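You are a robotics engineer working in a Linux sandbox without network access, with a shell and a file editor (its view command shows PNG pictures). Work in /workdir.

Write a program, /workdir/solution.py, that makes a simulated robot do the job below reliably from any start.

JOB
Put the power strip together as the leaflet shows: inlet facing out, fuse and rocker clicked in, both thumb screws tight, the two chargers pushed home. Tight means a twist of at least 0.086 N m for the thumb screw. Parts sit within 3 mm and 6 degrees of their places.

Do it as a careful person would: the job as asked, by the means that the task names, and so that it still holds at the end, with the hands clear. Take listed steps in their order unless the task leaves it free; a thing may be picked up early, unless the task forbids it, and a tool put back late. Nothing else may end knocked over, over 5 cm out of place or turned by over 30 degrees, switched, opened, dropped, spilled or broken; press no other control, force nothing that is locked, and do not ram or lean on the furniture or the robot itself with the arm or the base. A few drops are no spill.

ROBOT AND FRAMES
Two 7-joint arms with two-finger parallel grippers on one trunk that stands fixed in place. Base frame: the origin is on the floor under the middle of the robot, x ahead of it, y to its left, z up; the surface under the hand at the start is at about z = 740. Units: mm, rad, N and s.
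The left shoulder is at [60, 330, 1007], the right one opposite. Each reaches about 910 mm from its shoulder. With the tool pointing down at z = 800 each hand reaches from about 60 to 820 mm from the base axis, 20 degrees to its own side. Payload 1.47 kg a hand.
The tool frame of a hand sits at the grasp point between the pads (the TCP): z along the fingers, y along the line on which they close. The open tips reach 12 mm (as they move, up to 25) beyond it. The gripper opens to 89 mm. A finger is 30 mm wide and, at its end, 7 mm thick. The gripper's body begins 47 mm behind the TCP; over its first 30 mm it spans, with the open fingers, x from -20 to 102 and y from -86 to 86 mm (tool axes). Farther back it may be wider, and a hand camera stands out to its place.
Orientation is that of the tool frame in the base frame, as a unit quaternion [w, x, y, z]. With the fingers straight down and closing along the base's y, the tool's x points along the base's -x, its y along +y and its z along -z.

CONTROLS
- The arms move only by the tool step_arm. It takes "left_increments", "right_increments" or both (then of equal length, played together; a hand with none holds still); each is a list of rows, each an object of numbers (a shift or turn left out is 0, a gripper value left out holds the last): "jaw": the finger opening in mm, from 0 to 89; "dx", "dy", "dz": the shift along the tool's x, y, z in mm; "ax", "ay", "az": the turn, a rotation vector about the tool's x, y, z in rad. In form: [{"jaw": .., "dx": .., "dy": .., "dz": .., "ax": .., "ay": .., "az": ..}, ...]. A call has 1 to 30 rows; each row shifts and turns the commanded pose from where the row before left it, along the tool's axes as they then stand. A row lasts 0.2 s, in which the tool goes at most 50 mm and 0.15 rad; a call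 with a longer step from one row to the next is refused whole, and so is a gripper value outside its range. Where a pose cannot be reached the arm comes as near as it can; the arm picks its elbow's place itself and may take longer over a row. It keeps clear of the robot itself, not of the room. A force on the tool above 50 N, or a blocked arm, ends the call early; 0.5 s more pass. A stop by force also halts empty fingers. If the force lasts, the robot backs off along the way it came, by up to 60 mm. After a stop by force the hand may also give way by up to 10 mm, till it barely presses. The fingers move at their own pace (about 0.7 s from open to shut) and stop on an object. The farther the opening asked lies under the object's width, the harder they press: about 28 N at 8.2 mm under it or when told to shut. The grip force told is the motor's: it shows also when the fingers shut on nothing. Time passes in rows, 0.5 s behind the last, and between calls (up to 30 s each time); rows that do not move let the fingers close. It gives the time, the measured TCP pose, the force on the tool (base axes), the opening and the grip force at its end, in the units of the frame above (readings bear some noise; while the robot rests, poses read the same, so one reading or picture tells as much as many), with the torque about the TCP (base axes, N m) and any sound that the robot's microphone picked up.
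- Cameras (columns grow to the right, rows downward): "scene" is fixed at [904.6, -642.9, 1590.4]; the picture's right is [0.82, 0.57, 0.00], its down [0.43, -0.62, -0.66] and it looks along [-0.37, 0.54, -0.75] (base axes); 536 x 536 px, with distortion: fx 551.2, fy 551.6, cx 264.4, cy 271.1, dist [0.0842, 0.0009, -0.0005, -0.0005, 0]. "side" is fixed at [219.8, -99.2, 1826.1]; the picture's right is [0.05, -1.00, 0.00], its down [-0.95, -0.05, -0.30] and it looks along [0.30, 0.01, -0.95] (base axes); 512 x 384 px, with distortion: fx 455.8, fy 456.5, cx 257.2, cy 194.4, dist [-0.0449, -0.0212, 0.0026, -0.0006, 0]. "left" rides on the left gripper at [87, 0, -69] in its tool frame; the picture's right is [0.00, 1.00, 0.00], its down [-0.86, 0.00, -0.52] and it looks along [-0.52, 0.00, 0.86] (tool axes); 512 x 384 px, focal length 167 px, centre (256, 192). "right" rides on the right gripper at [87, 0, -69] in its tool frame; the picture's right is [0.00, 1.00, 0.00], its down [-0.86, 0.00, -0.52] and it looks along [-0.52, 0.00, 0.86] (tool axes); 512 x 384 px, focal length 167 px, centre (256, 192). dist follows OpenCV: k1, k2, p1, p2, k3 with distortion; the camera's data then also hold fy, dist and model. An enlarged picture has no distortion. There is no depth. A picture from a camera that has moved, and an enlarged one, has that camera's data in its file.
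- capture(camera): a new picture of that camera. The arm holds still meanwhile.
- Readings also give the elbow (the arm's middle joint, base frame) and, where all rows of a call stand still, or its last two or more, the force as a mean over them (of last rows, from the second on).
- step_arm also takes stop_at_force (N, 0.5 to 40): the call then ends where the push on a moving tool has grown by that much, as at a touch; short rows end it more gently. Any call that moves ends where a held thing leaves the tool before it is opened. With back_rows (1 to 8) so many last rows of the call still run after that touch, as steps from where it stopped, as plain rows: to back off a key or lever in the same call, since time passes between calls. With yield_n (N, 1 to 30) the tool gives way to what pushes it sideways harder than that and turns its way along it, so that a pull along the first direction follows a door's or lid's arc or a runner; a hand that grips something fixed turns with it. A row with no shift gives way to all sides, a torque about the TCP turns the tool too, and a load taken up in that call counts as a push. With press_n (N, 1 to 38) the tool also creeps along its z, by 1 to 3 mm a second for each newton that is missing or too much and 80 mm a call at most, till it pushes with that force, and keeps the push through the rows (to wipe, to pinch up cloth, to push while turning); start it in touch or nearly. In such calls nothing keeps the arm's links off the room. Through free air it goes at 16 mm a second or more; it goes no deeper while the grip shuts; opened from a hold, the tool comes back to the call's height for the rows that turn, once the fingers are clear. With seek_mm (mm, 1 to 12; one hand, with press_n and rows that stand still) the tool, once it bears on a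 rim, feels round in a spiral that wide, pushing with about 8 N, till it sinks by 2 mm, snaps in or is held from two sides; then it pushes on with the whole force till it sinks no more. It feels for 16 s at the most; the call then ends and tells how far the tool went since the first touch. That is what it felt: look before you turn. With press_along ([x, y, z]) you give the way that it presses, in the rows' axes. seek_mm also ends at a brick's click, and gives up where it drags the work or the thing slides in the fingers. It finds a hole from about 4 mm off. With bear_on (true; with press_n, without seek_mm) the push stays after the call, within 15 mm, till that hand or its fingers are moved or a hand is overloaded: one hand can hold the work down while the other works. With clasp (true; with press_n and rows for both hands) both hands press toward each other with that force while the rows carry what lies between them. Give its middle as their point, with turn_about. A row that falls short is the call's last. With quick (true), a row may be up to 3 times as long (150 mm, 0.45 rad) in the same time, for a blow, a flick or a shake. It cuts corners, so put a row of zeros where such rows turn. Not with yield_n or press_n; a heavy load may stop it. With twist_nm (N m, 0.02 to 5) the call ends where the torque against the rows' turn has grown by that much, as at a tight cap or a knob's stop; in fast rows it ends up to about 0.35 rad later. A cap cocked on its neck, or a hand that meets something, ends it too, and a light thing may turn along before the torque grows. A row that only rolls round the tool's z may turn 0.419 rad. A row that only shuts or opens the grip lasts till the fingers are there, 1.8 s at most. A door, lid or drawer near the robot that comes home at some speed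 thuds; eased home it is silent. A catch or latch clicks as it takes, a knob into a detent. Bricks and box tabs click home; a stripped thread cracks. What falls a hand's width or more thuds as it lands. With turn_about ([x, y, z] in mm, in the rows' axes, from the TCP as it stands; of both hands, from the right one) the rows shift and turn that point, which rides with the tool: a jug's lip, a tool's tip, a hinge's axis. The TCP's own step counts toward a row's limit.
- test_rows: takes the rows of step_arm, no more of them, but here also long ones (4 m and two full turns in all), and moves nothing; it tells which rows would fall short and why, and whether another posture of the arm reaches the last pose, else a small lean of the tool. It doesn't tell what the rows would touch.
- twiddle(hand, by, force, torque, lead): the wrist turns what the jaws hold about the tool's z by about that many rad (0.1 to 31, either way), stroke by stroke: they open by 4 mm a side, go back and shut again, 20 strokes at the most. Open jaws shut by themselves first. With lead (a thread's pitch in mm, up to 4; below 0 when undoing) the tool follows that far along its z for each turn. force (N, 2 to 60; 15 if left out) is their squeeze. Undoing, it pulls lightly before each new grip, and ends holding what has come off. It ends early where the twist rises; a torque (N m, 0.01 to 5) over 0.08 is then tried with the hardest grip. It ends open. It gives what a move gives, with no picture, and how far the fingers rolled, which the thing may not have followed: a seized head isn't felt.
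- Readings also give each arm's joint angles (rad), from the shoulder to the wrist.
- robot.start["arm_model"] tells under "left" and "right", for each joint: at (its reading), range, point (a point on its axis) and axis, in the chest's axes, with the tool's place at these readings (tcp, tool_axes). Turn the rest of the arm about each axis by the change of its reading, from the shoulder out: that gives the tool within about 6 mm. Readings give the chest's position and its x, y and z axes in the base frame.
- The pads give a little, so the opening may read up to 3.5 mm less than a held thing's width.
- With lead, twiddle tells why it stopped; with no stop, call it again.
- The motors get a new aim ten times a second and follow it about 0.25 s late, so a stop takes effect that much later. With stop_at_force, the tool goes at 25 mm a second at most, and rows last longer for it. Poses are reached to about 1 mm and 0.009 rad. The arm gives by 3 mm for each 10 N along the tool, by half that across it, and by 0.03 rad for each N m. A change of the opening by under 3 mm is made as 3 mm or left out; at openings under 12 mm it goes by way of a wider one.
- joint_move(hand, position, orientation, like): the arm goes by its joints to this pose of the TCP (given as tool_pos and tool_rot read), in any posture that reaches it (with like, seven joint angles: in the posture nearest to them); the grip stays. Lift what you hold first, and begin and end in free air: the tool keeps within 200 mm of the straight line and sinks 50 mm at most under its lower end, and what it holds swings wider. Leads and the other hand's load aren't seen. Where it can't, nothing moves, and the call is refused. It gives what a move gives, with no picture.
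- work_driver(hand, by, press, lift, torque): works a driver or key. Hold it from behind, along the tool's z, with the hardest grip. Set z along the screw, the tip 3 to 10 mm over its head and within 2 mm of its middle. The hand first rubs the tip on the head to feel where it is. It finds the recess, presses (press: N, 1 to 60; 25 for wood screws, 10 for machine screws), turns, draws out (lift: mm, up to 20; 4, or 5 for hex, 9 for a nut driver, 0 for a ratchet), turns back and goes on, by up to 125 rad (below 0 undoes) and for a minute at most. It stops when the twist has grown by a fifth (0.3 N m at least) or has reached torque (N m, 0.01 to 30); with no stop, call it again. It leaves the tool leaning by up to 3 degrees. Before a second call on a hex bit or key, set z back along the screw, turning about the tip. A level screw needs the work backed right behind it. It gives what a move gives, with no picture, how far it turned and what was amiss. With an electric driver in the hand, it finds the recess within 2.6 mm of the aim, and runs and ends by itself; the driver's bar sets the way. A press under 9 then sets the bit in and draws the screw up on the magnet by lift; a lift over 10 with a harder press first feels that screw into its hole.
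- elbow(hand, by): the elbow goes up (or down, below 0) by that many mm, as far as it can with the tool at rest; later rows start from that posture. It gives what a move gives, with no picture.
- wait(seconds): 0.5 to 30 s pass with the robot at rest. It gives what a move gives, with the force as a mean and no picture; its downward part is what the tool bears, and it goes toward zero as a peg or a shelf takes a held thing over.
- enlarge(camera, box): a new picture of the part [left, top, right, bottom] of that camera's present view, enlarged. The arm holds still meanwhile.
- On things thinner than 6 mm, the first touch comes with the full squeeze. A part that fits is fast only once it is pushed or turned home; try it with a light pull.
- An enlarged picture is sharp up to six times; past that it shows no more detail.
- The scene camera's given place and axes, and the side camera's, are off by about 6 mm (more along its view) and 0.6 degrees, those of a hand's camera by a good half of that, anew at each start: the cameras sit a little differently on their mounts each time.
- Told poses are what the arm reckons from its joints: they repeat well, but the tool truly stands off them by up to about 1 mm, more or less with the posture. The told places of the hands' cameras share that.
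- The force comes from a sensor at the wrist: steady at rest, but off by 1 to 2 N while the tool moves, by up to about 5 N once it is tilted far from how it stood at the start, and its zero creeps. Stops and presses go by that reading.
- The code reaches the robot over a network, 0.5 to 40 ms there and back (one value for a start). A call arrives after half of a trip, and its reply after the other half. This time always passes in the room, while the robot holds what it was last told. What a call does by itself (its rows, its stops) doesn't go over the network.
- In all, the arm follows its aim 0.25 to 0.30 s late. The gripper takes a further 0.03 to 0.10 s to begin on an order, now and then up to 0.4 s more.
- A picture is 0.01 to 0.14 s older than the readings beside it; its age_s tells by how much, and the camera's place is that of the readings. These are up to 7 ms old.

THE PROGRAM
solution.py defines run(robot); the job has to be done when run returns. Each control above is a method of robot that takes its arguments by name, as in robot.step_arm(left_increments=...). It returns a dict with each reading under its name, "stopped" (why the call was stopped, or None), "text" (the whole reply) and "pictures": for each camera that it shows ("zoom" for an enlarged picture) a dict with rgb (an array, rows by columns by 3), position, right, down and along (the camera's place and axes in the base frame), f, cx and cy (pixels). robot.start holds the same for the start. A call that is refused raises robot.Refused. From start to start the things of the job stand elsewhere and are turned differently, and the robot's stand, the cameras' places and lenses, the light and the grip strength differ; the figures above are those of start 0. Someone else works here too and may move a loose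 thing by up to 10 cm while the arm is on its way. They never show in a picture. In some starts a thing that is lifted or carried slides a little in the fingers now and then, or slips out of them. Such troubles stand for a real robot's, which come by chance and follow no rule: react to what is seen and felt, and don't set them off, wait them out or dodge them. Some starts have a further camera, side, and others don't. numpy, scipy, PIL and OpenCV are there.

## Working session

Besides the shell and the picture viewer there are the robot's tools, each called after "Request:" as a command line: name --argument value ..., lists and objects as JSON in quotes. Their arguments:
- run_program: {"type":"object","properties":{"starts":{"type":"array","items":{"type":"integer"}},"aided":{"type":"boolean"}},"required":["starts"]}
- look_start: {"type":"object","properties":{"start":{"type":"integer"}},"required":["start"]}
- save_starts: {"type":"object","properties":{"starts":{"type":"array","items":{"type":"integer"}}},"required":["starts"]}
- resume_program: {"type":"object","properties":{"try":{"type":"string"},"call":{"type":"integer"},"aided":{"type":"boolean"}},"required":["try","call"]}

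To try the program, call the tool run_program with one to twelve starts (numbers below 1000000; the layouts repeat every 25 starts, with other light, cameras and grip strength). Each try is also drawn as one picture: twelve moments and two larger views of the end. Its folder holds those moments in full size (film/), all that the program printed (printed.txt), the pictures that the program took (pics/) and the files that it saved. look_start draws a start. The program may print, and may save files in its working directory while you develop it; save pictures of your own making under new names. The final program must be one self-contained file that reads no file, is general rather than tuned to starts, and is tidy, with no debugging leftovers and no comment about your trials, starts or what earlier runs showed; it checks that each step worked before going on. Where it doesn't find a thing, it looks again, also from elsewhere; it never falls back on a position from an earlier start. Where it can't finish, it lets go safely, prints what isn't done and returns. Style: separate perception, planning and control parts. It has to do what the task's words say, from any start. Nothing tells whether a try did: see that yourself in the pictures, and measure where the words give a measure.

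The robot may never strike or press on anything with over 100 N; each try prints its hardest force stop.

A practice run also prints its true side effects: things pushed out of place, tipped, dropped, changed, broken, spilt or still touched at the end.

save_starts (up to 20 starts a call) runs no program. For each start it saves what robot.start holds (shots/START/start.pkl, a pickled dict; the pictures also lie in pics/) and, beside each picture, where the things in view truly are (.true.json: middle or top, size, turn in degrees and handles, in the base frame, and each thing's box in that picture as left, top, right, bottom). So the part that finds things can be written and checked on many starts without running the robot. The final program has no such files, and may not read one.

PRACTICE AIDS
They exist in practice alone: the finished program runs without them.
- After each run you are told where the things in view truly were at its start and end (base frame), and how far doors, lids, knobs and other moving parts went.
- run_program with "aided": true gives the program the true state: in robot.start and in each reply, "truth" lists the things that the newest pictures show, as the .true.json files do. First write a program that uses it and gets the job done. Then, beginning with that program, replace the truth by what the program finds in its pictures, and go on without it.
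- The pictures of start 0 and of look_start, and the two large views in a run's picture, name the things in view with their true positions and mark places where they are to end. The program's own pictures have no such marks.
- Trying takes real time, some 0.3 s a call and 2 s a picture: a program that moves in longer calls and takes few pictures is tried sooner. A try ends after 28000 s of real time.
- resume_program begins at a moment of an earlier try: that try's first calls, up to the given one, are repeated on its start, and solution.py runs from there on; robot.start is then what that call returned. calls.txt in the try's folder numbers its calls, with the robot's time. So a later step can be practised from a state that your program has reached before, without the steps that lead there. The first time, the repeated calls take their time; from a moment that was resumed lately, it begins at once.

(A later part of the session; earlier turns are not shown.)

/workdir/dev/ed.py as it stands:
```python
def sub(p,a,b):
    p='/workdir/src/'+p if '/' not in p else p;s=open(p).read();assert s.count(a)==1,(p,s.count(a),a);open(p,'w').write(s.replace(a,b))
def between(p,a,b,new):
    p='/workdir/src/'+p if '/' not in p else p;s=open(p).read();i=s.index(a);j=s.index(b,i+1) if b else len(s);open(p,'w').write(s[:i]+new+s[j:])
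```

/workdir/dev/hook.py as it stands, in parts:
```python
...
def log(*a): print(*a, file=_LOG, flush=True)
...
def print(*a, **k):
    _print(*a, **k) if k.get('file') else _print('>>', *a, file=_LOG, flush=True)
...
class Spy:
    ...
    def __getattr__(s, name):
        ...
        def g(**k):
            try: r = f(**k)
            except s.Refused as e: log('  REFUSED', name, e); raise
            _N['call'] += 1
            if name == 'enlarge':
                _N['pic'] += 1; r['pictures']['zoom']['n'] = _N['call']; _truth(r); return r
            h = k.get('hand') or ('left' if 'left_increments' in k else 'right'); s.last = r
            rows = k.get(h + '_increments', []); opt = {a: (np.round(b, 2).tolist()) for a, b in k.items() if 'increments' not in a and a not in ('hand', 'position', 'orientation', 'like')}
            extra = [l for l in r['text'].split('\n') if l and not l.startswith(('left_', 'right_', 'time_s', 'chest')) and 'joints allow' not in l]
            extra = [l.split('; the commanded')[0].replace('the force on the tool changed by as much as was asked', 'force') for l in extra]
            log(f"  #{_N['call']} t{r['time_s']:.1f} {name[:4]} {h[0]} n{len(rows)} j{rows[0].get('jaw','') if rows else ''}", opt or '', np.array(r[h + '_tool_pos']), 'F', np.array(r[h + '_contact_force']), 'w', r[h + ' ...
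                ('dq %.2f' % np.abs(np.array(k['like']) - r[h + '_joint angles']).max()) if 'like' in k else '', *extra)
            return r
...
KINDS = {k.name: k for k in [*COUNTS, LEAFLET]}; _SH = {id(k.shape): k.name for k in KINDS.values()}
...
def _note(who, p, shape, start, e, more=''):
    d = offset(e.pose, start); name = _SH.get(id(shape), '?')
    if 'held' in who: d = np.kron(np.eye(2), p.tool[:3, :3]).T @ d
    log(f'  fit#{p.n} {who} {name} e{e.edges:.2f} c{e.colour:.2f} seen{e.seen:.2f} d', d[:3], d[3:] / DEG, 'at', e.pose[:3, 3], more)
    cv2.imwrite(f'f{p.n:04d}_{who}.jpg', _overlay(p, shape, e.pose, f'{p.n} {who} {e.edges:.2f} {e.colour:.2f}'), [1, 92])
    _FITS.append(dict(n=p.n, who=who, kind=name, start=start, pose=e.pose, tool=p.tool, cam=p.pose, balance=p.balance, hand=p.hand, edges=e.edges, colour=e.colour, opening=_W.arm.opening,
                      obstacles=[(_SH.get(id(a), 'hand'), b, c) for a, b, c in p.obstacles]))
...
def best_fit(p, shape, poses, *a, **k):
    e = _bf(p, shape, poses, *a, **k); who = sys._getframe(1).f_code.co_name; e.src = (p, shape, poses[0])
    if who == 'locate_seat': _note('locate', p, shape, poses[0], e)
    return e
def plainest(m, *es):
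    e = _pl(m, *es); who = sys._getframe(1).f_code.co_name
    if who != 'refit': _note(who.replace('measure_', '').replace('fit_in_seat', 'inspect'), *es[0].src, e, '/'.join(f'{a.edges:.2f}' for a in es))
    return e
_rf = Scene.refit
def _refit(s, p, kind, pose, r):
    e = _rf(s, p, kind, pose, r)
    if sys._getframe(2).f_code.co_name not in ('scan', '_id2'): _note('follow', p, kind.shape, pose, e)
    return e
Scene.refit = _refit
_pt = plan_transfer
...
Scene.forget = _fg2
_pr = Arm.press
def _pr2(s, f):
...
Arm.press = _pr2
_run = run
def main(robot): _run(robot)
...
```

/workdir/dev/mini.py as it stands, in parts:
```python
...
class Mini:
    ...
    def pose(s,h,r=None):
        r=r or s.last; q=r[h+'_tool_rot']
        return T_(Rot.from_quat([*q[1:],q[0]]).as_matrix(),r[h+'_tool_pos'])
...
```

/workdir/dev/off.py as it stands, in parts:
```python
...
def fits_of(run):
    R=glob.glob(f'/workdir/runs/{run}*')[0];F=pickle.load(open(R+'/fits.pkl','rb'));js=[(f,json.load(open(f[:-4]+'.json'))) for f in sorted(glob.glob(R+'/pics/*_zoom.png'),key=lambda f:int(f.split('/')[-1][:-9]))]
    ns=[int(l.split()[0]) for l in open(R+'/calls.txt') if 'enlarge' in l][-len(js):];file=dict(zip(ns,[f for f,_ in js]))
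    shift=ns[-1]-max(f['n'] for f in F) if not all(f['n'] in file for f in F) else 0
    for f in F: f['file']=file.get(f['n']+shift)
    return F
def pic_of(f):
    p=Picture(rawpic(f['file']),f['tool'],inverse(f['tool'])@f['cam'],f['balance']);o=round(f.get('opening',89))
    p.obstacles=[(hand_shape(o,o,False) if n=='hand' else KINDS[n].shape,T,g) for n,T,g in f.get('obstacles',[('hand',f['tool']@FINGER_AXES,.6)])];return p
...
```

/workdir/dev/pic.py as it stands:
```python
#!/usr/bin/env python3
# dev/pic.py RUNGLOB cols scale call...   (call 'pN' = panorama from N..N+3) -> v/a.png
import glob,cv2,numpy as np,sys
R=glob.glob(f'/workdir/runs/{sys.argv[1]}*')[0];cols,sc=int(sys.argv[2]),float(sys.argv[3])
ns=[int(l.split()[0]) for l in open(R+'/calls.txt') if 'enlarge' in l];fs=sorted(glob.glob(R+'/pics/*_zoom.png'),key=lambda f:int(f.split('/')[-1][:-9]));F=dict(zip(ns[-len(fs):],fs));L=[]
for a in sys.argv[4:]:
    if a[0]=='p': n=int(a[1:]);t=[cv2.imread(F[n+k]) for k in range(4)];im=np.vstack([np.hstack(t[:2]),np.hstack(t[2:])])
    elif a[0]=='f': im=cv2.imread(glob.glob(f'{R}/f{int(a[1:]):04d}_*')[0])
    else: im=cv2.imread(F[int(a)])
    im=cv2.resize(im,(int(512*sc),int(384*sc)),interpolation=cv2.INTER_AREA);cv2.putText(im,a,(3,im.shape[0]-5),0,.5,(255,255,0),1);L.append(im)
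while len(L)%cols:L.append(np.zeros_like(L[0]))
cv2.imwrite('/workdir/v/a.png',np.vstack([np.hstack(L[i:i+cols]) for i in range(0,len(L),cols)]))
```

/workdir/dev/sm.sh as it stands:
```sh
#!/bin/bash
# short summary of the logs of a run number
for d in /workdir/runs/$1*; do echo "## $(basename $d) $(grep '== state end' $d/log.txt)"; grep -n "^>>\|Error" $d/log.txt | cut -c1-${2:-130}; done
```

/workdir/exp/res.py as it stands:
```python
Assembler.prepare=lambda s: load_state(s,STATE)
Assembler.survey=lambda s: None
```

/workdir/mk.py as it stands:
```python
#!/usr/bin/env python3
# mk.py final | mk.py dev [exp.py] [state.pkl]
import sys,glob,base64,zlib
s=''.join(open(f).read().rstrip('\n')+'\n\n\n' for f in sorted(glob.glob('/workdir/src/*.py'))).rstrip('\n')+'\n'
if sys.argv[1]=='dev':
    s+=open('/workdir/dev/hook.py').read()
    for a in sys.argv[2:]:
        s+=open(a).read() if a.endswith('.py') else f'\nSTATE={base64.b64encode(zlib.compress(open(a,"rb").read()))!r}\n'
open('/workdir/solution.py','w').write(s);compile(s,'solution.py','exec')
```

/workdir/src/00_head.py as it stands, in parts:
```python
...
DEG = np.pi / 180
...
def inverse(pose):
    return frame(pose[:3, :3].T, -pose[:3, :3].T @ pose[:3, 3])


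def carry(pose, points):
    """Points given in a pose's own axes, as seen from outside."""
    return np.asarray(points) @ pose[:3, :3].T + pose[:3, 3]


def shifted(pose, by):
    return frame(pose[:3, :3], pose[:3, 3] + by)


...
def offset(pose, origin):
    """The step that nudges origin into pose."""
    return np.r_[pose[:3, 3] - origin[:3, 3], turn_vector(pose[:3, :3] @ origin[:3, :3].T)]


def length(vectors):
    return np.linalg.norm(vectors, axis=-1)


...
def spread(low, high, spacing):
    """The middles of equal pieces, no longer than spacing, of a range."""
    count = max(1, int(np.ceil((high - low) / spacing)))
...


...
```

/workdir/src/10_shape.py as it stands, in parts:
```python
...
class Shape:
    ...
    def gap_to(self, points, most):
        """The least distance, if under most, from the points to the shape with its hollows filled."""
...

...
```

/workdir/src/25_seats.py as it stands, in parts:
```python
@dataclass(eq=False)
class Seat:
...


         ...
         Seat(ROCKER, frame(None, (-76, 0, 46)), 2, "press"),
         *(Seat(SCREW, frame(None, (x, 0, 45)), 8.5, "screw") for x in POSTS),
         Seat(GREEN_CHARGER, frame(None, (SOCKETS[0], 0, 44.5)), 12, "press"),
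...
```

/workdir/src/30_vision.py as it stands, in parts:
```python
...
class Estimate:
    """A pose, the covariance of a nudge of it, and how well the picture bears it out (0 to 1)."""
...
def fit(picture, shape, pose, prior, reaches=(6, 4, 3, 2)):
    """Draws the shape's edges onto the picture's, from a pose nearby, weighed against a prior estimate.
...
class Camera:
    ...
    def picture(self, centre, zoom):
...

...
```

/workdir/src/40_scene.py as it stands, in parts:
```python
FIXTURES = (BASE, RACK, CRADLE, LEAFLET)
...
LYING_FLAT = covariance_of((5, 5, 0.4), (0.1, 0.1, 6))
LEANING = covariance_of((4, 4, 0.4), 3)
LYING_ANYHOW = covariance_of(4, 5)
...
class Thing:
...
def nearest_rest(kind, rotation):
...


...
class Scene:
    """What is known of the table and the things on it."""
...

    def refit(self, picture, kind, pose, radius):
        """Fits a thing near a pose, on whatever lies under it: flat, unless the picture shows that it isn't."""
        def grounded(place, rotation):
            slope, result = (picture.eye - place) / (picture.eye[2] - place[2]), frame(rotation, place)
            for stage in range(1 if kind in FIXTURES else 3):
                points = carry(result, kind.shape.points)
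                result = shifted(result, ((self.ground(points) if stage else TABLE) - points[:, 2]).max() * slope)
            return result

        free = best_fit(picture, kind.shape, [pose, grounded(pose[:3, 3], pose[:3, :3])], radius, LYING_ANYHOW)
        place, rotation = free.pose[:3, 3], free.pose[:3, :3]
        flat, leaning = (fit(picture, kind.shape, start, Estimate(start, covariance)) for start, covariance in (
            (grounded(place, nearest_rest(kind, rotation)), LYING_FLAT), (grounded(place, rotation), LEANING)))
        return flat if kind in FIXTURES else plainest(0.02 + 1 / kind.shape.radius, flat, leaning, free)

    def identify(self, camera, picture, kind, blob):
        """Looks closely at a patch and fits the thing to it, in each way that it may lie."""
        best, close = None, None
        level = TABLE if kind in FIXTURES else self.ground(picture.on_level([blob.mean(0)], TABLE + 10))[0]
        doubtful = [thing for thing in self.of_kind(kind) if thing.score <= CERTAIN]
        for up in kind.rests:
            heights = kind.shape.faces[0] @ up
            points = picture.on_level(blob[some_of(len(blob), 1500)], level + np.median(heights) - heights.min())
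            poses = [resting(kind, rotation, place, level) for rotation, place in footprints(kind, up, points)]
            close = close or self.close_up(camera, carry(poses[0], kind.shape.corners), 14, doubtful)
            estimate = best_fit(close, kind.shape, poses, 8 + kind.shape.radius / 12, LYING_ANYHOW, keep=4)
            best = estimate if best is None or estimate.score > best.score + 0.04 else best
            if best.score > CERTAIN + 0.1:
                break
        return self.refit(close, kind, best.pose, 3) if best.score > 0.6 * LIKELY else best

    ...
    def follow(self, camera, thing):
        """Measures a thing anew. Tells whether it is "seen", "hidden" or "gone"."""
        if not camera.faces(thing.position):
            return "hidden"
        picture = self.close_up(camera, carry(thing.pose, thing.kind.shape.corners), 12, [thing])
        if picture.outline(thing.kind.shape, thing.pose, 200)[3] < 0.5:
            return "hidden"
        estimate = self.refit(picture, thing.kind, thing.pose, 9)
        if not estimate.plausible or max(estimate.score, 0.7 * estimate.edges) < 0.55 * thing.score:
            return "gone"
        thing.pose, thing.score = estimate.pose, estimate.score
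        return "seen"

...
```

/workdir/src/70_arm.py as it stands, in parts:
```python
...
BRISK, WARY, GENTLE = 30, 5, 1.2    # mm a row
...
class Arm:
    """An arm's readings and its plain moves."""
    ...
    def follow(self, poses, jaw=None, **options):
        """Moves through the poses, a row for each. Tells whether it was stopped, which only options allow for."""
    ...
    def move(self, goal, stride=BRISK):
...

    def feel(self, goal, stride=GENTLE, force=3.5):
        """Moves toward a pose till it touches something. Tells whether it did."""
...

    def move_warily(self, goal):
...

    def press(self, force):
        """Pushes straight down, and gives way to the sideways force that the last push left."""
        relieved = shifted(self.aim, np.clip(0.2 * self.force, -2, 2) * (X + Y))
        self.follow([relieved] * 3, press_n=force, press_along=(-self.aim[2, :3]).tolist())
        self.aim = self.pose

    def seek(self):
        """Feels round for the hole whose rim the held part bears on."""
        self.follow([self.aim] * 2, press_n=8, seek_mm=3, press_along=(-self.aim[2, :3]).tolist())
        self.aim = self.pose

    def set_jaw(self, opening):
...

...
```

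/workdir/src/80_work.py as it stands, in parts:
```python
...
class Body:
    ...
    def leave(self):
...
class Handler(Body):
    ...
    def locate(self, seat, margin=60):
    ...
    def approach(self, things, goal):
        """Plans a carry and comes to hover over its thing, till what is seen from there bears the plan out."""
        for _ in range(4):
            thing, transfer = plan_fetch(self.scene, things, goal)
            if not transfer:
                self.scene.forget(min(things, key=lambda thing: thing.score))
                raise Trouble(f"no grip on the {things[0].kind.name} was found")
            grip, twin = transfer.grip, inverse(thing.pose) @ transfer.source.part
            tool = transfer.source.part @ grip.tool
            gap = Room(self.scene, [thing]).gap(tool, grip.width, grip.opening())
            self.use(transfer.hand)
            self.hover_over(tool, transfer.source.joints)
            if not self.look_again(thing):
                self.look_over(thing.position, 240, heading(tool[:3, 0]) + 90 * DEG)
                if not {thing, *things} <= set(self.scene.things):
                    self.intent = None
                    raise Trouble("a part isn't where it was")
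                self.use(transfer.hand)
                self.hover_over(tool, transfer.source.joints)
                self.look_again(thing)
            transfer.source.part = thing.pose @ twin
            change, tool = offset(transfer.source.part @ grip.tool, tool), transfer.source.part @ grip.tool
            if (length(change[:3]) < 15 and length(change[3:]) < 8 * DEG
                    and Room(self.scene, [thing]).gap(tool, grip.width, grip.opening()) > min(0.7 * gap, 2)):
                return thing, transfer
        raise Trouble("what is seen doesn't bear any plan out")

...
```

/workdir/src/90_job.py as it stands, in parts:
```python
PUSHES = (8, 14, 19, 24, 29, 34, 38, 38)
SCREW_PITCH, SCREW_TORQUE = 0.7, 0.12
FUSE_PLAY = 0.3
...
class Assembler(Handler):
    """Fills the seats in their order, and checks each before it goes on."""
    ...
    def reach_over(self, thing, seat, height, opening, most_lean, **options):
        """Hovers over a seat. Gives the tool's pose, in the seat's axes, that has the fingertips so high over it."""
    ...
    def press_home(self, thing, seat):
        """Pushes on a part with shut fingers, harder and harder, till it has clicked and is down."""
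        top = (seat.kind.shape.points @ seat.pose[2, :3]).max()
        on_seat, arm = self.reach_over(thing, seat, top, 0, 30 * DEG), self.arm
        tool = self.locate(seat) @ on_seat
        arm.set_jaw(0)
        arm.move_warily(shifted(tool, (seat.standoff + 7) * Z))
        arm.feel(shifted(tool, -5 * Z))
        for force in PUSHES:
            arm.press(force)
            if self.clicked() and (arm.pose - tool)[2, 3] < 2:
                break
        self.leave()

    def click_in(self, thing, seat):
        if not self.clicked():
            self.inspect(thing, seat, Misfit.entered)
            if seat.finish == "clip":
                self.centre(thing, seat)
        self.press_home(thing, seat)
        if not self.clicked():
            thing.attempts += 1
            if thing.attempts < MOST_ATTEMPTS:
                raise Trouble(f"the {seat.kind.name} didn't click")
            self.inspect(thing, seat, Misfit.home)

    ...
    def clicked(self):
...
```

```bash
cd /workdir && f() { sed -n $2p runs/019_start$1/log.txt | grep -v "ident\|join" | cut -c1-${3:-170}; echo; }; f 1401 656,676; grep "ident.*earth" runs/019_start1401/log.txt | head -5; python3 dev/pic.py '019*1401' 2 1 f163 163 f572 f570 >/dev/null; sed -n '/def edge_support/,/^def fit(/p' src/30_vision.py; sed -n '/^def best_fit/,/^def plainest/p' src/30_vision.py
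```

```text
  #559 t713.6 step l n4 j32.0  [518.7 170.8 814.9] F [ 0.4 -0.2 -0.9] w 31.5 0.1 
  #560 t714.4 step l n1 j  [519.1 169.3 815.1] F [ 0.5  0.  -1. ] w 31.5 0.1 
  #561 t716.9 step l n10 j {'stop_at_force': 5} [519.  169.6 767.6] F [ 0.3 -0.1 -0.6] w 31.5 0.0 
  #562 t718.8 step l n12 j {'stop_at_force': 3} [518.9 169.9 765.4] F [ 0.4 -0.1 -0.3] w 31.5 0.0  stopped in row 7 (left hand): force
  #563 t719.6 step l n1 j  [518.9 169.9 765.4] F [ 0.4 -0.3 -0.5] w 31.5 0.1 
  #564 t720.9 step l n3 j0.0  [518.9 169.8 765.6] F [ 0.2 -0.2  0.2] w 17.9 27.8 
  #565 t722.3 step l n4 j  [519.4 170.  795.6] F [ 0.4 -0.3 -0.9] w 17.9 28.1 
  TRUE thumb screw [529. 191. 779.  20.  90.]
  fit#566 held thumb screw e0.77 c0.96 seen0.81 d [-0.68 -0.02 -0.09] [ 0.21 -0.04 -0.24] at [528.69 189.71 778.4 ] 0.77/0.78
  TRUE thumb screw [687.  -2. 830.  90.   0.]
  fit#571 held thumb screw e0.87 c0.46 seen0.81 d [ 0.02 -0.02 -0.02] [ 0.01 -0.05 -0.02] at [686.13  -3.42 830.62] 0.87/0.87
  fit#572 locate cover e0.90 c0.91 seen0.48 d [-1.51 -0.35 -0.3 ] [0.03 0.02 0.17] at [ 684.04 -130.09  775.2 ] 
  #573 t730.4 step l n5 j {'stop_at_force': 5} [683.2  12.6 831.6] F [ 0.   0.  -0.3] w 17.9 28.4 
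  TRUE thumb screw [684.  -3. 809.  90.   0.]
  fit#574 held thumb screw e0.80 c0.44 seen0.81 d [ 0.   -0.01 -0.02] [ 0.   -0.05 -0.01] at [683.25  -4.11 809.62] 0.80/0.61
  #575 t733.8 step l n11 j {'stop_at_force': 3.5} [684.2  13.  821.4] F [0.3 0.4 0.7] w 17.9 27.9  stopped in row 11 (left hand): force
  high -0.84

  ident#40 earth bar e0.85 c0.97 seen1.00 s0.83 [679. 200. 773.] [ 0. -0.  1.]
  ident#70 earth bar e0.31 c0.17 seen0.54 s0.12 [674. 263. 755.] [0.04 0.09 1.  ]
  ident#97 earth bar e0.53 c0.24 seen0.98 s0.23 [677. 201. 750.] [-0.    0.99 -0.1 ]
  ident#115 earth bar e0.67 c0.78 seen1.00 s0.56 [686. 172. 757.] [-0.  0.  1.]
    def edge_support(self, pixels, normals, tolerance):
        """The share of the points (second last axis) that lie on edges of their own direction."""
        directions = np.rint(heading(normals.T) / np.pi * EDGE_DIRECTIONS).astype(int) % EDGE_DIRECTIONS
        distances = self.edge_distances[(directions, *self._indices(pixels))]
        return np.clip(1.5 - distances / tolerance, 0, 1).mean(-1)

    def colour_support(self, pixels, colours):
        """The share of the points (second last axis) that have their colour; small patches count for more."""
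        rows, columns = self._indices(pixels)
        names, counts = np.unique(colours, return_counts=True)
        shares = [self.mask(name)[rows[..., colours == name], columns[..., colours == name]].mean(-1) for name in names]
        return np.average(shares, axis=0, weights=np.sqrt(counts))

    @cached_property
    def tints(self):
        """Logs of red over green, of blue over green and of the brightness over the table's."""
        red, green, blue = cv2.split(np.log(cv2.blur(self.smooth, (3, 3)) * self.balance + 6))
        return red - green, blue - green, np.maximum(np.maximum(red, green), blue) - np.log(TABLE_RGB[1] + 6)

    def mask(self, colour):
        if colour not in self._masks:
            self._masks[colour] = COLOURS[colour](*self.tints)
            if colour == "white":
                self._masks[colour] |= (self.smooth.max(2) > GLARE) & (self.smooth.min(2) > 0.9 * GLARE)
        return self._masks[colour]


def search(picture, shape, poses, radius, plane=(X, Y), keep=3):
    """Slides each pose within a plane to where it suits the picture best, and gives the best few."""
    found = []
    for pose in poses:
        edges, _, normals, seen = picture.outline(shape, pose, 220)
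        faces, colours = picture.surface(shape, pose, 80)
        if len(edges) < 8 or not len(faces):
            continue
        points = np.vstack([edges, faces])
        pixels = picture.project(points).astype(np.float32)
        flows = np.array([picture.project(points + axis) - pixels for axis in plane], np.float32)
        scale, span, best = picture.scale_at(edges.mean(0)), radius, np.zeros(2)
        while True:
            pitch = max(span / 5, 1.5 / scale)
            steps = pitch * np.arange(-np.ceil(span / pitch), np.ceil(span / pitch) + 1)
            shifts = best + np.stack(np.meshgrid(steps, steps), -1).reshape(-1, 2)
            moved = pixels + np.tensordot(shifts.astype(np.float32), flows, 1)
            scores = (picture.edge_support(moved[:, :len(edges)], normals, max(2.5, 0.7 * pitch * scale))
                      * (0.25 + picture.colour_support(moved[:, len(edges):], colours)))
            best, span = shifts[scores.argmax()], pitch
            if pitch * scale < 2:
                break
        found.append((scores.max() * seen ** 0.25, shifted(pose, best @ plane)))
    return [pose for _, pose in sorted(found, key=lambda item: -item[0])[:keep]]


def fit(picture, shape, pose, prior, reaches=(6, 4, 3, 2)):
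def best_fit(picture, shape, poses, radius, covariance, plane=(X, Y), keep=3):
    """The best of the fits that begin within a radius of these poses."""
    fits = [fit(picture, shape, pose, Estimate(pose, covariance))
            for pose in search(picture, shape, poses, radius, plane, keep)]
    return max(fits, key=lambda estimate: estimate.score, default=Estimate(poses[0], covariance))


def plainest(margin, *estimates):Traceback (most recent call last):
  File "/workdir/dev/pic.py", line 8, in <module>
    elif a[0]=='f': im=cv2.imread(glob.glob(f'{R}/f{int(a[1:]):04d}_*')[0])
                                  ~~~~~~~~~~~~~~~~~~~~~~~~~~~~~~~~~~~~~^^^
IndexError: list index out of range
```

View /workdir/v/a.png

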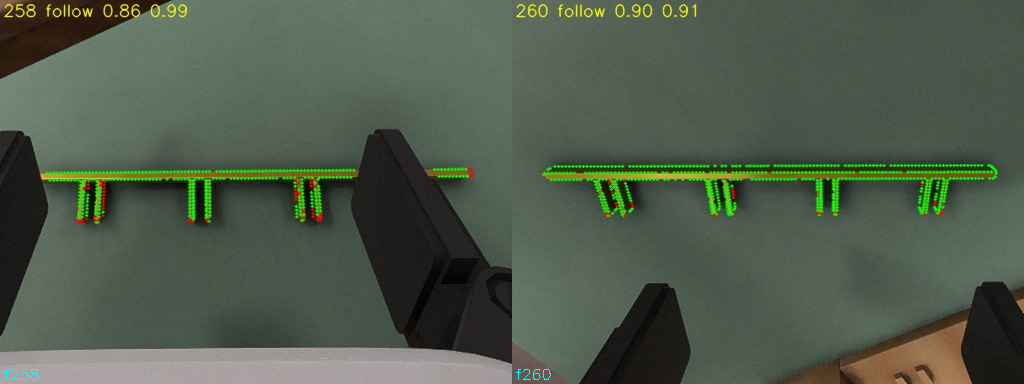

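```bash
cd /workdir && python3 dev/pic.py '019*1401' 3 0.8 f163 40 115 f572 f574 580 >/dev/null; grep -n "FORGET\|ident.*\(earth\|rack\)" runs/019_start1401/log.txt | head -14
```

```text
12:  ident#32 rack e0.48 c0.80 seen0.59 s0.41 [746. 192. 741.] [-0.  0.  1.]
13:  ident#33 rack e0.11 c0.50 seen1.00 s0.07 [665. 546. 740.] [ 0.01 -0.01  1.  ]
14:  ident#34 rack e0.31 c0.62 seen0.97 s0.23 [628. 190. 740.] [-0. -0.  1.]
20:  ident#40 earth bar e0.85 c0.97 seen1.00 s0.83 [679. 200. 773.] [ 0. -0.  1.]
35:  ident#59 rack e0.11 c0.63 seen0.99 s0.08 [866. 568. 738.] [ 0.02 -0.03  1.  ]
36:  ident#60 rack e0.87 c0.98 seen0.96 s0.85 [685. 189. 740.] [ 0. -0.  1.]
44:  ident#70 earth bar e0.31 c0.17 seen0.54 s0.12 [674. 263. 755.] [0.04 0.09 1.  ]
65:  ident#97 earth bar e0.53 c0.24 seen0.98 s0.23 [677. 201. 750.] [-0.    0.99 -0.1 ]
76:  ident#115 earth bar e0.67 c0.78 seen1.00 s0.56 [686. 172. 757.] [-0.  0.  1.]
89:  FORGET socket cup [ 699. -528.  758.] look_over
694:  FORGET thumb screw [684.  -4. 799.] tighten
```

View /workdir/v/a.png

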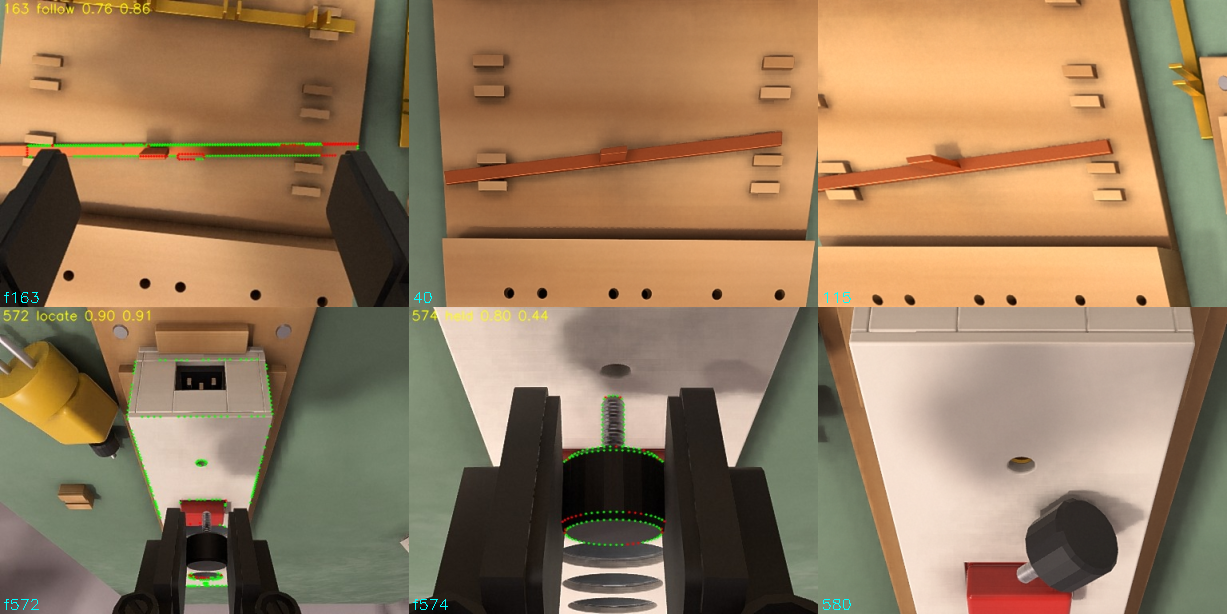

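```bash
cd /workdir && cat > dev/highs.py <<'EOF'
import sys,glob,re,collections
d=collections.defaultdict(list)
for r in sys.argv[1:]:
  for f in sorted(glob.glob(f'/workdir/runs/{r}*/log.txt')):
    cur=None
    for l in open(f):
        if l.startswith('STEP'): cur=[];d[l.split(None,2)[2].strip().replace('green ','').replace('yellow ','')].append(cur)
        elif l.startswith('  high'): cur.append(f'{float(l.split()[1]):.1f}')
        elif l.startswith('  misfit [') and cur and '(' not in cur[-1] and '-m' in sys.argv: cur[-1]+='(%.1f)'%float(l.replace('[',' ').split()[3])
for k,v in d.items(): print(k+':',' '.join('>'.join(a) for a in v if a))
EOF
python3 dev/highs.py 016 019; python3 dev/highs.py 016 019 -m | grep screw; grep -h -B1 -A2 "50 N\|too high\|backed" runs/019*/log.txt | cut -c1-330 | head -12
```

```text
earth bar: -0.2 -0.1 -4.1 -0.2 0.3 -0.1 0.6 0.1 -0.3 0.7
rail: 0.1 -0.3 0.0 0.3 -0.0 -0.5 -0.4 -0.2 -0.1 -0.1 0.1 -0.1 -0.3 -0.5 -0.5 0.2 3.0>-1.0 0.1 -0.3
fuse: 0.3 0.3 0.4 -0.4 0.1 0.1 -0.2 0.6 0.4
switch block: -0.4 -0.1 -0.5 -0.3 -0.5 -0.6 4.6>-0.3 -0.4 -0.2
inlet: 7.6>1.9>1.8>1.8 32.5>-0.2 0.1 0.0 -0.4 0.1 -0.7 0.1 -0.5 0.5
socket cup: 0.1 -0.1 6.7>-0.1 6.3>-0.7 0.0 6.8>-0.2 -0.3 -0.6 -0.6 -0.7 -0.9 6.1>-1.0 0.0 -0.2 -0.5 -0.5 -0.6 -0.7 -0.9 -0.5 -0.1 -0.2 -0.4 -0.1 -0.2 -0.2 6.3>-0.4 6.7>-0.7 -0.2 -0.1 6.2>-0.7 -0.3
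cover: 17.3>8.6>30.4>29.4>30.4>28.6 28.9>27.4>30.3>29.2>29.5>27.8 28.1>27.2>29.8>27.1>30.5>30.2 15.8>2.4>0.8 3.8>1.0 28.0>15.6>26.8>15.1>27.7>15.6 -0.8 0.1 -0.1 -0.1 0.3 0.5 0.2
rocker: 0.6 -1.5 4.8>0.0 4.5>-1.6 5.1>0.5 0.0 0.2 5.0>-0.1 0.4
thumb screw: -2.6 -3.0 -2.3 -2.9 -0.7 -2.3 -0.8 -4.4 -1.7 -4.5 -3.4 -4.0 -0.6 -2.7 -4.3 -2.9 -3.9
charger: 5.3>-0.7 6.2>-4.9 -0.4 1.5 0.7 -0.4 0.5 -0.0 -0.7 0.2 1.3 1.0 0.7 0.7 0.2 0.0
thumb screw: -2.6(5.2) -3.0(4.9) -2.3(3.0) -2.9(4.9) -0.7(4.2) -2.3(4.2) -0.8 -4.4(3.6) -1.7(4.1) -4.5(3.9) -3.4(4.5) -4.0(4.5) -0.6(4.6) -2.7(4.7) -4.3(3.7) -2.9(4.4) -3.9(4.6)
  pressed 24 high 4.04
  #765 t1297.2 step r n3 j {'press_n': 29, 'press_along': [-0.01, -0.0, 1.0]} [ 684.9 -100.5  847.5] F [-0.8  0.6  0.2] w 0.0 21.9  heard: snap stops so far: 1, the hardest at 50 N stopped in row 2 (right hand): the force on the tool passed its limit at 50 N (the readings are from after the stop)
  pressed 29 high 0.04
  #766 t1298.8 step r n5 j  [ 685.6 -100.3  891.9] F [-0.8  0.6 -0.1] w 0.0 22.1  stops so far: 1, the hardest at 50 N
  #767 t1300.9 step r n5 j89.0  [ 685.5 -100.3  892. ] F [-0.7  0.5 -0.2] w 88.8 0.0  stops so far: 1, the hardest at 50 N
== state 15 call 767 cpu 234
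STEP 15 yellow charger
 plan yellow charger [606.86  10.97 758.12] 4.0s ('right', 'w', 36.0, 'lean', 34, 60, 'cost', 4.14, True, array([14.72,  0.  , 33.84]))
  #768 t1307.9 join r n0 j  [614.1 -18.2 830.7] F [-1.1  0.8 -0.2] w 88.3 0.0 dq 0.03 stops so far: 1, the hardest at 50 N
  TRUE mains inlet [685.  14. 765. -90.   0.]
  TRUE switch block [685. -54. 772. -90.   0.]
--
```

```bash
cd /workdir && cat > /tmp/e3.py <<'EOF'
exec(open('/workdir/dev/ed.py').read())
between('40_scene.py','    def refit(','        def grounded','''    def refit(self, picture, kind, pose):
        """Fits a thing near a pose, on whatever lies under it: flat, unless the picture shows that it isn't."""
''')
between('40_scene.py','        free = best_fit(picture, kind.shape, [pose, grounded','    def identify(','''        shape, levels = kind.shape, (pose, grounded(pose[:3, 3], pose[:3, :3]))
        slides = np.outer(spread(-shape.high[0] / 2, shape.high[0] / 2, 19), pose[:3, 0])
        free = best_fit(picture, shape, [shifted(at, slide) for at in levels for slide in slides], 9, LYING_ANYHOW)
        place, rotation = free.pose[:3, 3], free.pose[:3, :3]
        flat, leaning = (fit(picture, shape, start, Estimate(start, covariance)) for start, covariance in (
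            (grounded(place, nearest_rest(kind, rotation)), LYING_FLAT), (grounded(place, rotation), LEANING)))
        alone = all(other.gap_to(carry(inverse(at) @ flat.pose, shape.points), 4) > 3
                    for other, at, _ in picture.obstacles)
        return flat if kind in FIXTURES else plainest(0.02 + 1 / shape.radius + 0.1 * alone, flat, leaning, free)

''')
sub('40_scene.py','self.refit(close, kind, best.pose, 3)','self.refit(close, kind, best.pose)')
sub('40_scene.py','self.refit(picture, thing.kind, thing.pose, 9)','self.refit(picture, thing.kind, thing.pose)')
sub('25_seats.py','(x, 0, 45)), 8.5, "screw")','(x, 0, 45)), 5, "screw")')
sub('80_work.py','''bears the plan out."""
        for _ in range(4):''','''bears the plan out."""
        for _ in range(3):''')
between('70_arm.py','    def press(','    def seek(','')
between('90_job.py','        arm.feel(shifted(tool, -5 * Z))','    def click_in','''        unloaded = arm.force
        arm.feel(shifted(tool, -3 * Z))
        for _ in range(30):
            high, load = (arm.pose - tool)[2, 3], arm.force - unloaded
            if high < (2 if self.clicked() else -2) or load[2] > HARDEST_PUSH:
                break
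            arm.push(GENTLE, 0.1 * load[:2])
        self.leave()

''')
sub('70_arm.py','    def seek(','''    def push(self, down, aside):
        """Aims a little deeper, so that the arm's own give raises the force."""
        with suppress(Trouble):
            self.move(shifted(self.aim, (*aside, -down)))

    def seek(''')
sub('90_job.py','PUSHES = (8, 14, 19, 24, 29, 34, 38, 38)\n','HARDEST_PUSH = 39\n')
between('dev/hook.py','_pr = Arm.press','_run = run','''_pr = Arm.push
def _pr2(s, *a):
    _pr(s, *a); log('  pressed', round(s.force[2]), 'high', round((s.pose - sys._getframe(1).f_locals['tool'])[2, 3], 1))
Arm.push = _pr2
''')
between('dev/hook.py','def _refit(','Scene.refit = _refit','''def _refit(s, p, kind, pose):
    e = _rf(s, p, kind, pose); who = sys._getframe(2).f_code.co_name
    if who != '_id2': _note('rescan' if who == 'scan' else 'follow', p, kind.shape, pose, e)
    return e
''')
sub('dev/hook.py',"and 'joints allow' not in l]","and 'joints allow' not in l and 'stops so far' not in l]")
EOF
python3 /tmp/e3.py && cat > dev/t_follow.py <<'EOF'
# offline re-test of follow fits: t_follow.py RUN [calls]
exec(open('/workdir/dev/off.py').read())
run=sys.argv[1];R=glob.glob(f'/workdir/runs/{run}*')[0];st=pickle.load(open(R+'/state_0.pkl','rb'));sc=Scene();sc.things=[Thing(KINDS[n],p,s) for n,p,s,d in st['things']]
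for f in fits_of(run):
    if f['who']=='follow' and (len(sys.argv)<3 or str(f['n']) in sys.argv[2:]):
        t=time.time();e=sc.refit(pic_of(f),KINDS[f['kind']],f['start']);d=offset(e.pose,f['pose'])
        if len(sys.argv)>2 or length(d[:3])>1 or length(d[3:])>2*DEG: print(f['n'],f['kind'],f"{f['edges']:.2f}>{e.edges:.2f}",d[:3],d[3:]/DEG,e.pose[:3,3],f'{time.time()-t:.1f}s')
EOF
export OMP_NUM_THREADS=1; python3 dev/t_follow.py '019*1401' & python3 dev/t_follow.py '019*1406' 258 262 237; wait; grep "== state 1[24]" runs/019_start1401/log.txt
```

```text
237 rail 0.87>0.87 [0. 0. 0.] [-0.  0.  0.] [599.99  16.02 743.55] 0.6s
258 rail 0.86>0.75 [-40.16  22.37   0.24] [-12.46   7.45   0.06] [479.7  477.39 742.7 ] 0.3s
262 rail 0.84>0.77 [-40.03  22.7   -1.06] [-11.31   7.95   0.23] [479.68 477.59 742.79] 0.3s
163 earth bar 0.76>0.91 [-2.23 20.03  0.  ] [-0.   -0.01 -0.01] [682.21 200.18 757.06] 0.3s
== state 12 call 554 cpu 179
== state 12b call 595 cpu 191
== state 14 call 711 cpu 223
```

```bash
cd /workdir && python3 - <<'EOF'
exec(open('/workdir/dev/ed.py').read())
between('40_scene.py','        shape, levels = kind.shape','        place, rotation = free','''        shape, starts = kind.shape, (pose, grounded(pose[:3, 3], pose[:3, :3]))
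        slid = [shifted(start, way * along * pose[:3, 0])
                for start in starts for way in (1, -1) for along in np.arange(18, shape.high[0] / 2, 18)]
        free = plainest(0.06, *(best_fit(picture, shape, poses, 9, LYING_ANYHOW) for poses in (starts, slid) if poses))
''')
EOF
export OMP_NUM_THREADS=1; (python3 dev/t_follow.py '019*1401'; python3 dev/t_follow.py '019*1404') & (python3 dev/t_follow.py '019*1406' | head -8; python3 dev/t_follow.py '019*1409'); wait; ./mk.py dev exp/res.py runs/019_start1401/state_12.pkl
```

```text
163 earth bar 0.76>0.91 [-2.23 20.03  0.  ] [-0.   -0.01 -0.01] [682.21 200.18 757.07] 0.3s
258 rail 0.86>0.75 [-0.3  -0.58  0.21] [-12.47   7.43   0.04] [519.56 454.44 742.66] 0.3s
262 rail 0.84>0.77 [-0.16 -0.25 -1.09] [-11.32   7.93   0.19] [519.54 454.63 742.77] 0.3s
284 rail 0.86>0.79 [-0.26 -0.52 -0.03] [-12.24   7.38   0.04] [519.58 454.43 742.73] 0.4s
290 rail 0.87>0.80 [-0.24 -0.48 -0.2 ] [-12.13   7.48   0.06] [519.59 454.75 742.77] 0.4s
311 rail 0.85>0.73 [-0.18 -0.31 -0.85] [-10.92   7.56   0.16] [519.14 454.53 742.66] 0.4s
317 rail 0.87>0.80 [-0.26 -0.54 -0.02] [-12.04   7.31   0.03] [519.6  454.71 742.8 ] 0.4s
337 rail 0.86>0.76 [-0.27 -0.48 -0.2 ] [-12.09   7.58   0.08] [519.69 454.5  742.76] 0.4s
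341 rail 0.85>0.78 [-0.14 -0.32 -0.96] [-11.27   7.84   0.15] [519.4  454.53 742.78] 0.4s
138 earth bar 0.93>0.89 [ 0.86  0.3  -1.07] [-4.43  1.66 -0.02] [894.73 163.16 749.53] 0.3s
631 green charger 0.65>0.59 [ 0.06  0.48 -1.16] [-3.26 -2.58  1.02] [497.25 151.51 757.56] 0.2s
321 yellow charger 0.63>0.58 [-0.05  0.12 -0.01] [-1.54  1.42 -0.22] [559.44 213.24 758.77] 0.2s
453 rocker 0.85>0.69 [0.14 0.35 0.46] [ 2.21 -0.72  0.14] [573.03 151.34 748.73] 0.1s
```

Request:
resume_program --try "019_start1401" --call 554 --aided true

```text
start 1401: the program ran to its end; ended at 1362 s after 245 calls; force stops 1, the hardest at 50 N; side effects: none; picture: runs/020_start1401/film.png
truly, at the start (base frame, mm): copper earth bar middle [682.0, 200.0, 757.0], turned -84.0 degrees; brass contact rail middle [791.0, 61.0, 750.0], turned 3.0 degrees; brass contact rail middle [763.0, 190.0, 758.0], turned -90.0 degrees; mains inlet middle [558.0, 79.0, 752.0], turned 98.0 degrees; switch block middle [619.0, -157.0, 759.0], turned 83.0 degrees; socket cup middle [623.0, -449.0, 758.0], turned 104.0 degrees; socket cup middle [745.0, -458.0, 758.0], turned -77.0 degrees; socket cup middle [693.0, -546.0, 758.0], turned 160.0 degrees; socket cup middle [592.0, -525.0, 758.0], turned 27.0 degrees; strip cover middle [818.0, -175.0, 756.0], turned -104.0 degrees; cartridge fuse middle [581.0, -198.0, 743.0], turned -81.0 degrees; red rocker middle [557.0, -240.0, 748.0], turned -129.0 degrees; thumb screw middle [529.0, 191.0, 749.0], turned 64.0 degrees; thumb screw middle [620.0, -49.0, 749.0], turned -83.0 degrees; green charger middle [855.0, 166.0, 758.0], turned 53.0 degrees; yellow charger middle [607.0, 12.0, 758.0], turned -155.0 degrees
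truly, at the end (base frame, mm): copper earth bar middle [685.0, -168.0, 762.0], turned -90.0 degrees; brass contact rail middle [675.0, -168.0, 763.0], turned 90.0 degrees; brass contact rail middle [694.0, -168.0, 763.0], turned -90.0 degrees; mains inlet middle [686.0, 15.0, 765.0], turned -90.0 degrees; switch block middle [686.0, -53.0, 772.0], turned -90.0 degrees; socket cup middle [685.0, -99.0, 771.0], turned -90.0 degrees; socket cup middle [685.0, -237.0, 771.0], turned 90.0 degrees; socket cup middle [685.0, -145.0, 771.0], turned -90.0 degrees; socket cup middle [685.0, -192.0, 771.0], turned -90.0 degrees; strip cover middle [685.0, -129.0, 775.0], turned -90.0 degrees; cartridge fuse middle [686.0, -25.0, 766.0], turned 90.0 degrees; red rocker middle [686.0, -53.0, 793.0], turned 90.0 degrees; thumb screw middle [685.0, -3.0, 792.0], turned -164.0 degrees; thumb screw middle [685.0, -274.0, 792.0], turned -103.0 degrees; green charger middle [685.0, -99.0, 791.0], turned -90.0 degrees; yellow charger middle [685.0, -192.0, 791.0], turned -90.0 degrees
```

```bash
cd /workdir && dev/sm.sh 020; grep -h "pressed\|STEP \(3\|11\|14\|15\) " runs/020*/log.txt | awk '/STEP/{printf "\n%s:",$3} /pressed/{printf " %s/%s",$2,$4}'; echo; grep -A3 "  high" runs/020*/log.txt | head -8 | cut -c1-360; grep -n "twid" runs/020*/log.txt | cut -c1-300; grep -n -i "limit\|50 N" runs/020*/calls.txt | head -3; sed -n '/STEP 14/,/STEP 15/p' runs/020*/log.txt | grep plan
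```

```text
## 020_start1401 == state end call 796 cpu 55
399:>> The power strip is assembled.

green: 2/6.4 4/6.3 5/6.3 7/6.2 8/6.0 8/5.9 10/5.7 11/5.4 13/5.1 14/4.8 15/4.7 16/4.5 17/4.3 18/4.1 20/3.9 20/3.7 22/3.6 0/-0.2
yellow: 2/10.9 3/10.7 5/10.7 5/8.9 4/7.1 5/6.6 5/6.9 7/6.4 8/6.0 9/5.7 10/5.6 11/5.3 13/5.1 14/4.9 15/4.6 16/4.4 17/4.2 19/4.0 20/3.8 16/-0.1
  high -0.9
  #576 t742.5 step l n2 j22.9  [665.3  -8.9 812.5] F [-0.4 -0.5 -0.3] w 22.3 0.0 
  #577 t744.1 step l n5 j  [665.8  -8.9 857.5] F [ 0.  -0.4  0. ] w 22.3 0.0 
  #578 t746.0 step l n4 j89.0  [666.   -8.8 857.5] F [-0.1 -0.6 -0.5] w 88.3 0.1 
--
  high -1.18
  #641 t980.7 step r n2 j22.2  [ 675.5 -291.5  813.9] F [-1.9  0.9 -1. ] w 22.1 0.1 
  #642 t982.3 step r n5 j  [ 675.6 -290.9  858.1] F [-1.5  1.5 -1. ] w 22.1 0.1 
65:  #589 t817.4 twid l n0 j {'by': 16, 'force': 15, 'torque': 0.12, 'lead': 0.7} [684.2  -4.9 822.8] F [0.1 0.3 0. ] w 26.5 0.0  fingers rolled: 16.005 strokes: 7
83:  #593 t878.0 twid l n0 j {'by': 16, 'force': 15, 'torque': 0.12, 'lead': 0.7} [685.4  -4.2 820.6] F [ 0.   0.3 -0.2] w 26.5 0.0  fingers rolled: 16.005 strokes: 7
93:  #597 t913.2 twid l n0 j {'by': 16, 'force': 15, 'torque': 0.12, 'lead': 0.7} [684.5  -4.4 818.9] F [ 0.6 -0.2  0.2] w 26.5 0.0  fingers rolled: 5.445 strokes: 5 stopped: the twist at the wrist rose to the torque asked for
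169:  #654 t1055.1 twid r n0 j {'by': 16, 'force': 15, 'torque': 0.12, 'lead': 0.7} [ 685.1 -275.3  822.7] F [-0.4  0.2 -0.3] w 26.5 0.0  fingers rolled: 16.005 strokes: 7
175:  #658 t1117.2 twid r n0 j {'by': 16, 'force': 15, 'torque': 0.12, 'lead': 0.7} [ 684.1 -274.3  821.7] F [-0.1  0.8 -0.6] w 26.5 0.0  fingers rolled: 16.005 strokes: 7
184:  #662 t1151.6 twid r n0 j {'by': 16, 'force': 15, 'torque': 0.12, 'lead': 0.7} [ 684.4 -274.9  820.4] F [ 0.   0.6 -0.4] w 26.5 0.2  fingers rolled: 5.637 strokes: 5 stopped: the twist at the wrist rose to the torque asked for
 plan green charger [854.92 164.17 758.32] 6.7s ('left', 'w', 64.0, 'lean', 60, 30, 'cost', 9.14, False, array([-6.  ,  0.  , 16.23]))
 plan green charger [537.73 -38.99 758.  ] 0.1s ('left', 'w', 25.6, 'lean', 60, 30, 'cost', 2.6, True, array([ 8.5 ,  0.  , 34.26]))
```

```bash
cd /workdir && python3 - <<'EOF'
exec(open('/workdir/dev/ed.py').read())
between('70_arm.py','    def push(','    def seek(','''    def press(self, force):
        """Pushes straight down, and gives way to the sideways force that the last push left."""
        relieved = shifted(self.aim, np.clip(0.2 * self.force, -2, 2) * (X + Y))
        self.follow([relieved] * 3, press_n=force, press_along=(-self.aim[2, :3]).tolist())
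        self.aim = self.pose

''')
between('90_job.py','        unloaded = arm.force','    def click_in','''        arm.feel(shifted(tool, -5 * Z))
        for force in PUSHES:
            arm.press(force)
            if (arm.pose - tool)[2, 3] < (2 if self.clicked() else -3):
                break
        self.leave()

''')
sub('90_job.py','HARDEST_PUSH = 39\n','PUSHES = (8, 14, 19, 24, 29, 34, 38, 38)\n')
s=open('dev/hook.py').read().replace('Arm.push','Arm.press');open('dev/hook.py','w').write(s)
EOF
cat > exp/grip_push.py <<'EOF'
def _ph(self, thing, seat):
    on_seat, arm = self.reach_over(thing, seat, 18, 46, 30 * DEG, yaws=2), self.arm
    tool = shifted(self.locate(seat) @ on_seat, 0*Z)
    arm.set_jaw(48)
    arm.move_warily(shifted(tool, 9 * Z))
    arm.set_jaw(0)
    for force in (8,14,18,21,24,27,30,33,36,38):
        arm.press(force)
        if self.clicked() or (arm.pose - tool)[2, 3] < -8: break
    arm.set_jaw(48)
    self.leave()
Assembler.press_home=_ph
EOF
grep "== state 1[45]" runs/019_start1402/log.txt; ./mk.py dev exp/res.py exp/grip_push.py runs/019_start1402/state_14.pkl
```

```text
== state 14 call 543 cpu 153
== state 15 call 578 cpu 160
```

Request:
resume_program --try "019_start1402" --call 543

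```text
start 1402: the program ran to its end; ended at 1150 s after 79 calls; force stops 0; side effects: none; picture: runs/021_start1402/film.png
truly, at the start (base frame, mm): copper earth bar middle [649.0, 364.0, 757.0], turned -85.0 degrees; brass contact rail middle [731.0, 284.0, 758.0], turned 87.0 degrees; brass contact rail middle [815.0, 278.0, 750.0], turned -94.0 degrees; mains inlet middle [566.0, 45.0, 752.0], turned -97.0 degrees; switch block middle [506.0, 52.0, 759.0], turned -120.0 degrees; socket cup middle [692.0, -345.0, 758.0], turned -16.0 degrees; socket cup middle [736.0, -264.0, 758.0], turned 106.0 degrees; socket cup middle [564.0, -207.0, 758.0], turned -179.0 degrees; socket cup middle [602.0, -382.0, 758.0], turned 27.0 degrees; strip cover middle [751.0, -23.0, 756.0], turned 93.0 degrees; cartridge fuse middle [493.0, -93.0, 743.0], turned -104.0 degrees; red rocker middle [548.0, -290.0, 748.0], turned -69.0 degrees; thumb screw middle [742.0, 168.0, 749.0], turned 39.0 degrees; thumb screw middle [626.0, 469.0, 749.0], turned 62.0 degrees; green charger middle [486.0, 164.0, 758.0], turned 164.0 degrees; yellow charger middle [477.0, 274.0, 758.0], turned 82.0 degrees
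truly, at the end (base frame, mm): copper earth bar middle [636.0, -68.0, 762.0], turned 90.0 degrees; brass contact rail middle [645.0, -68.0, 763.0], turned 90.0 degrees; brass contact rail middle [626.0, -68.0, 763.0], turned -90.0 degrees; mains inlet middle [635.0, 116.0, 765.0], turned -90.0 degrees; switch block middle [635.0, 47.0, 772.0], turned 90.0 degrees; socket cup middle [636.0, 1.0, 771.0], turned 90.0 degrees; socket cup middle [635.0, -91.0, 771.0], turned -90.0 degrees; socket cup middle [636.0, -45.0, 771.0], turned -90.0 degrees; socket cup middle [636.0, -137.0, 771.0], turned -90.0 degrees; strip cover middle [636.0, -29.0, 775.0], turned -90.0 degrees; cartridge fuse middle [636.0, 75.0, 766.0], turned 90.0 degrees; red rocker middle [635.0, 47.0, 793.0], turned 91.0 degrees; thumb screw middle [636.0, -174.0, 792.0], turned -175.0 degrees; thumb screw middle [636.0, 97.0, 792.0], turned 170.0 degrees; green charger middle [636.0, 1.0, 791.0], turned -90.0 degrees; yellow charger middle [636.0, -91.0, 791.0], turned 90.0 degrees
```

```bash
cd /workdir && dev/sm.sh 021; grep -h "pressed\|STEP \(3\|11\|14\|15\) " runs/021*/log.txt | awk '/STEP/{printf "\n%s:",$3} /pressed/{printf " %s/%s",$2,$4}'; echo; grep "snap" runs/021*/log.txt | cut -c1-250
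```

```text
## 021_start1402 == state end call 621 cpu 18
100:>> The power strip is assembled.

green: 3/5.7 11/2.6 17/1.5 17/-2.5
yellow: 8/8.6 7/3.6 17/2.3 21/1.8 23/1.4 26/0.7 25/-3.0
  #575 t1071.7 step r n3 j {'press_n': 21, 'press_along': [0.0, -0.0, 1.0]} [635.5  -0.2 829.9] F [-3.2 -1.5 17.3] w 35.8 27.8  heard: snap
  #616 t1141.2 step r n3 j {'press_n': 30, 'press_along': [-0.01, -0.01, 1.0]} [635.5 -91.6 829.7] F [-2.5 -1.6 25. ] w 35.8 27.4  heard: snap
```

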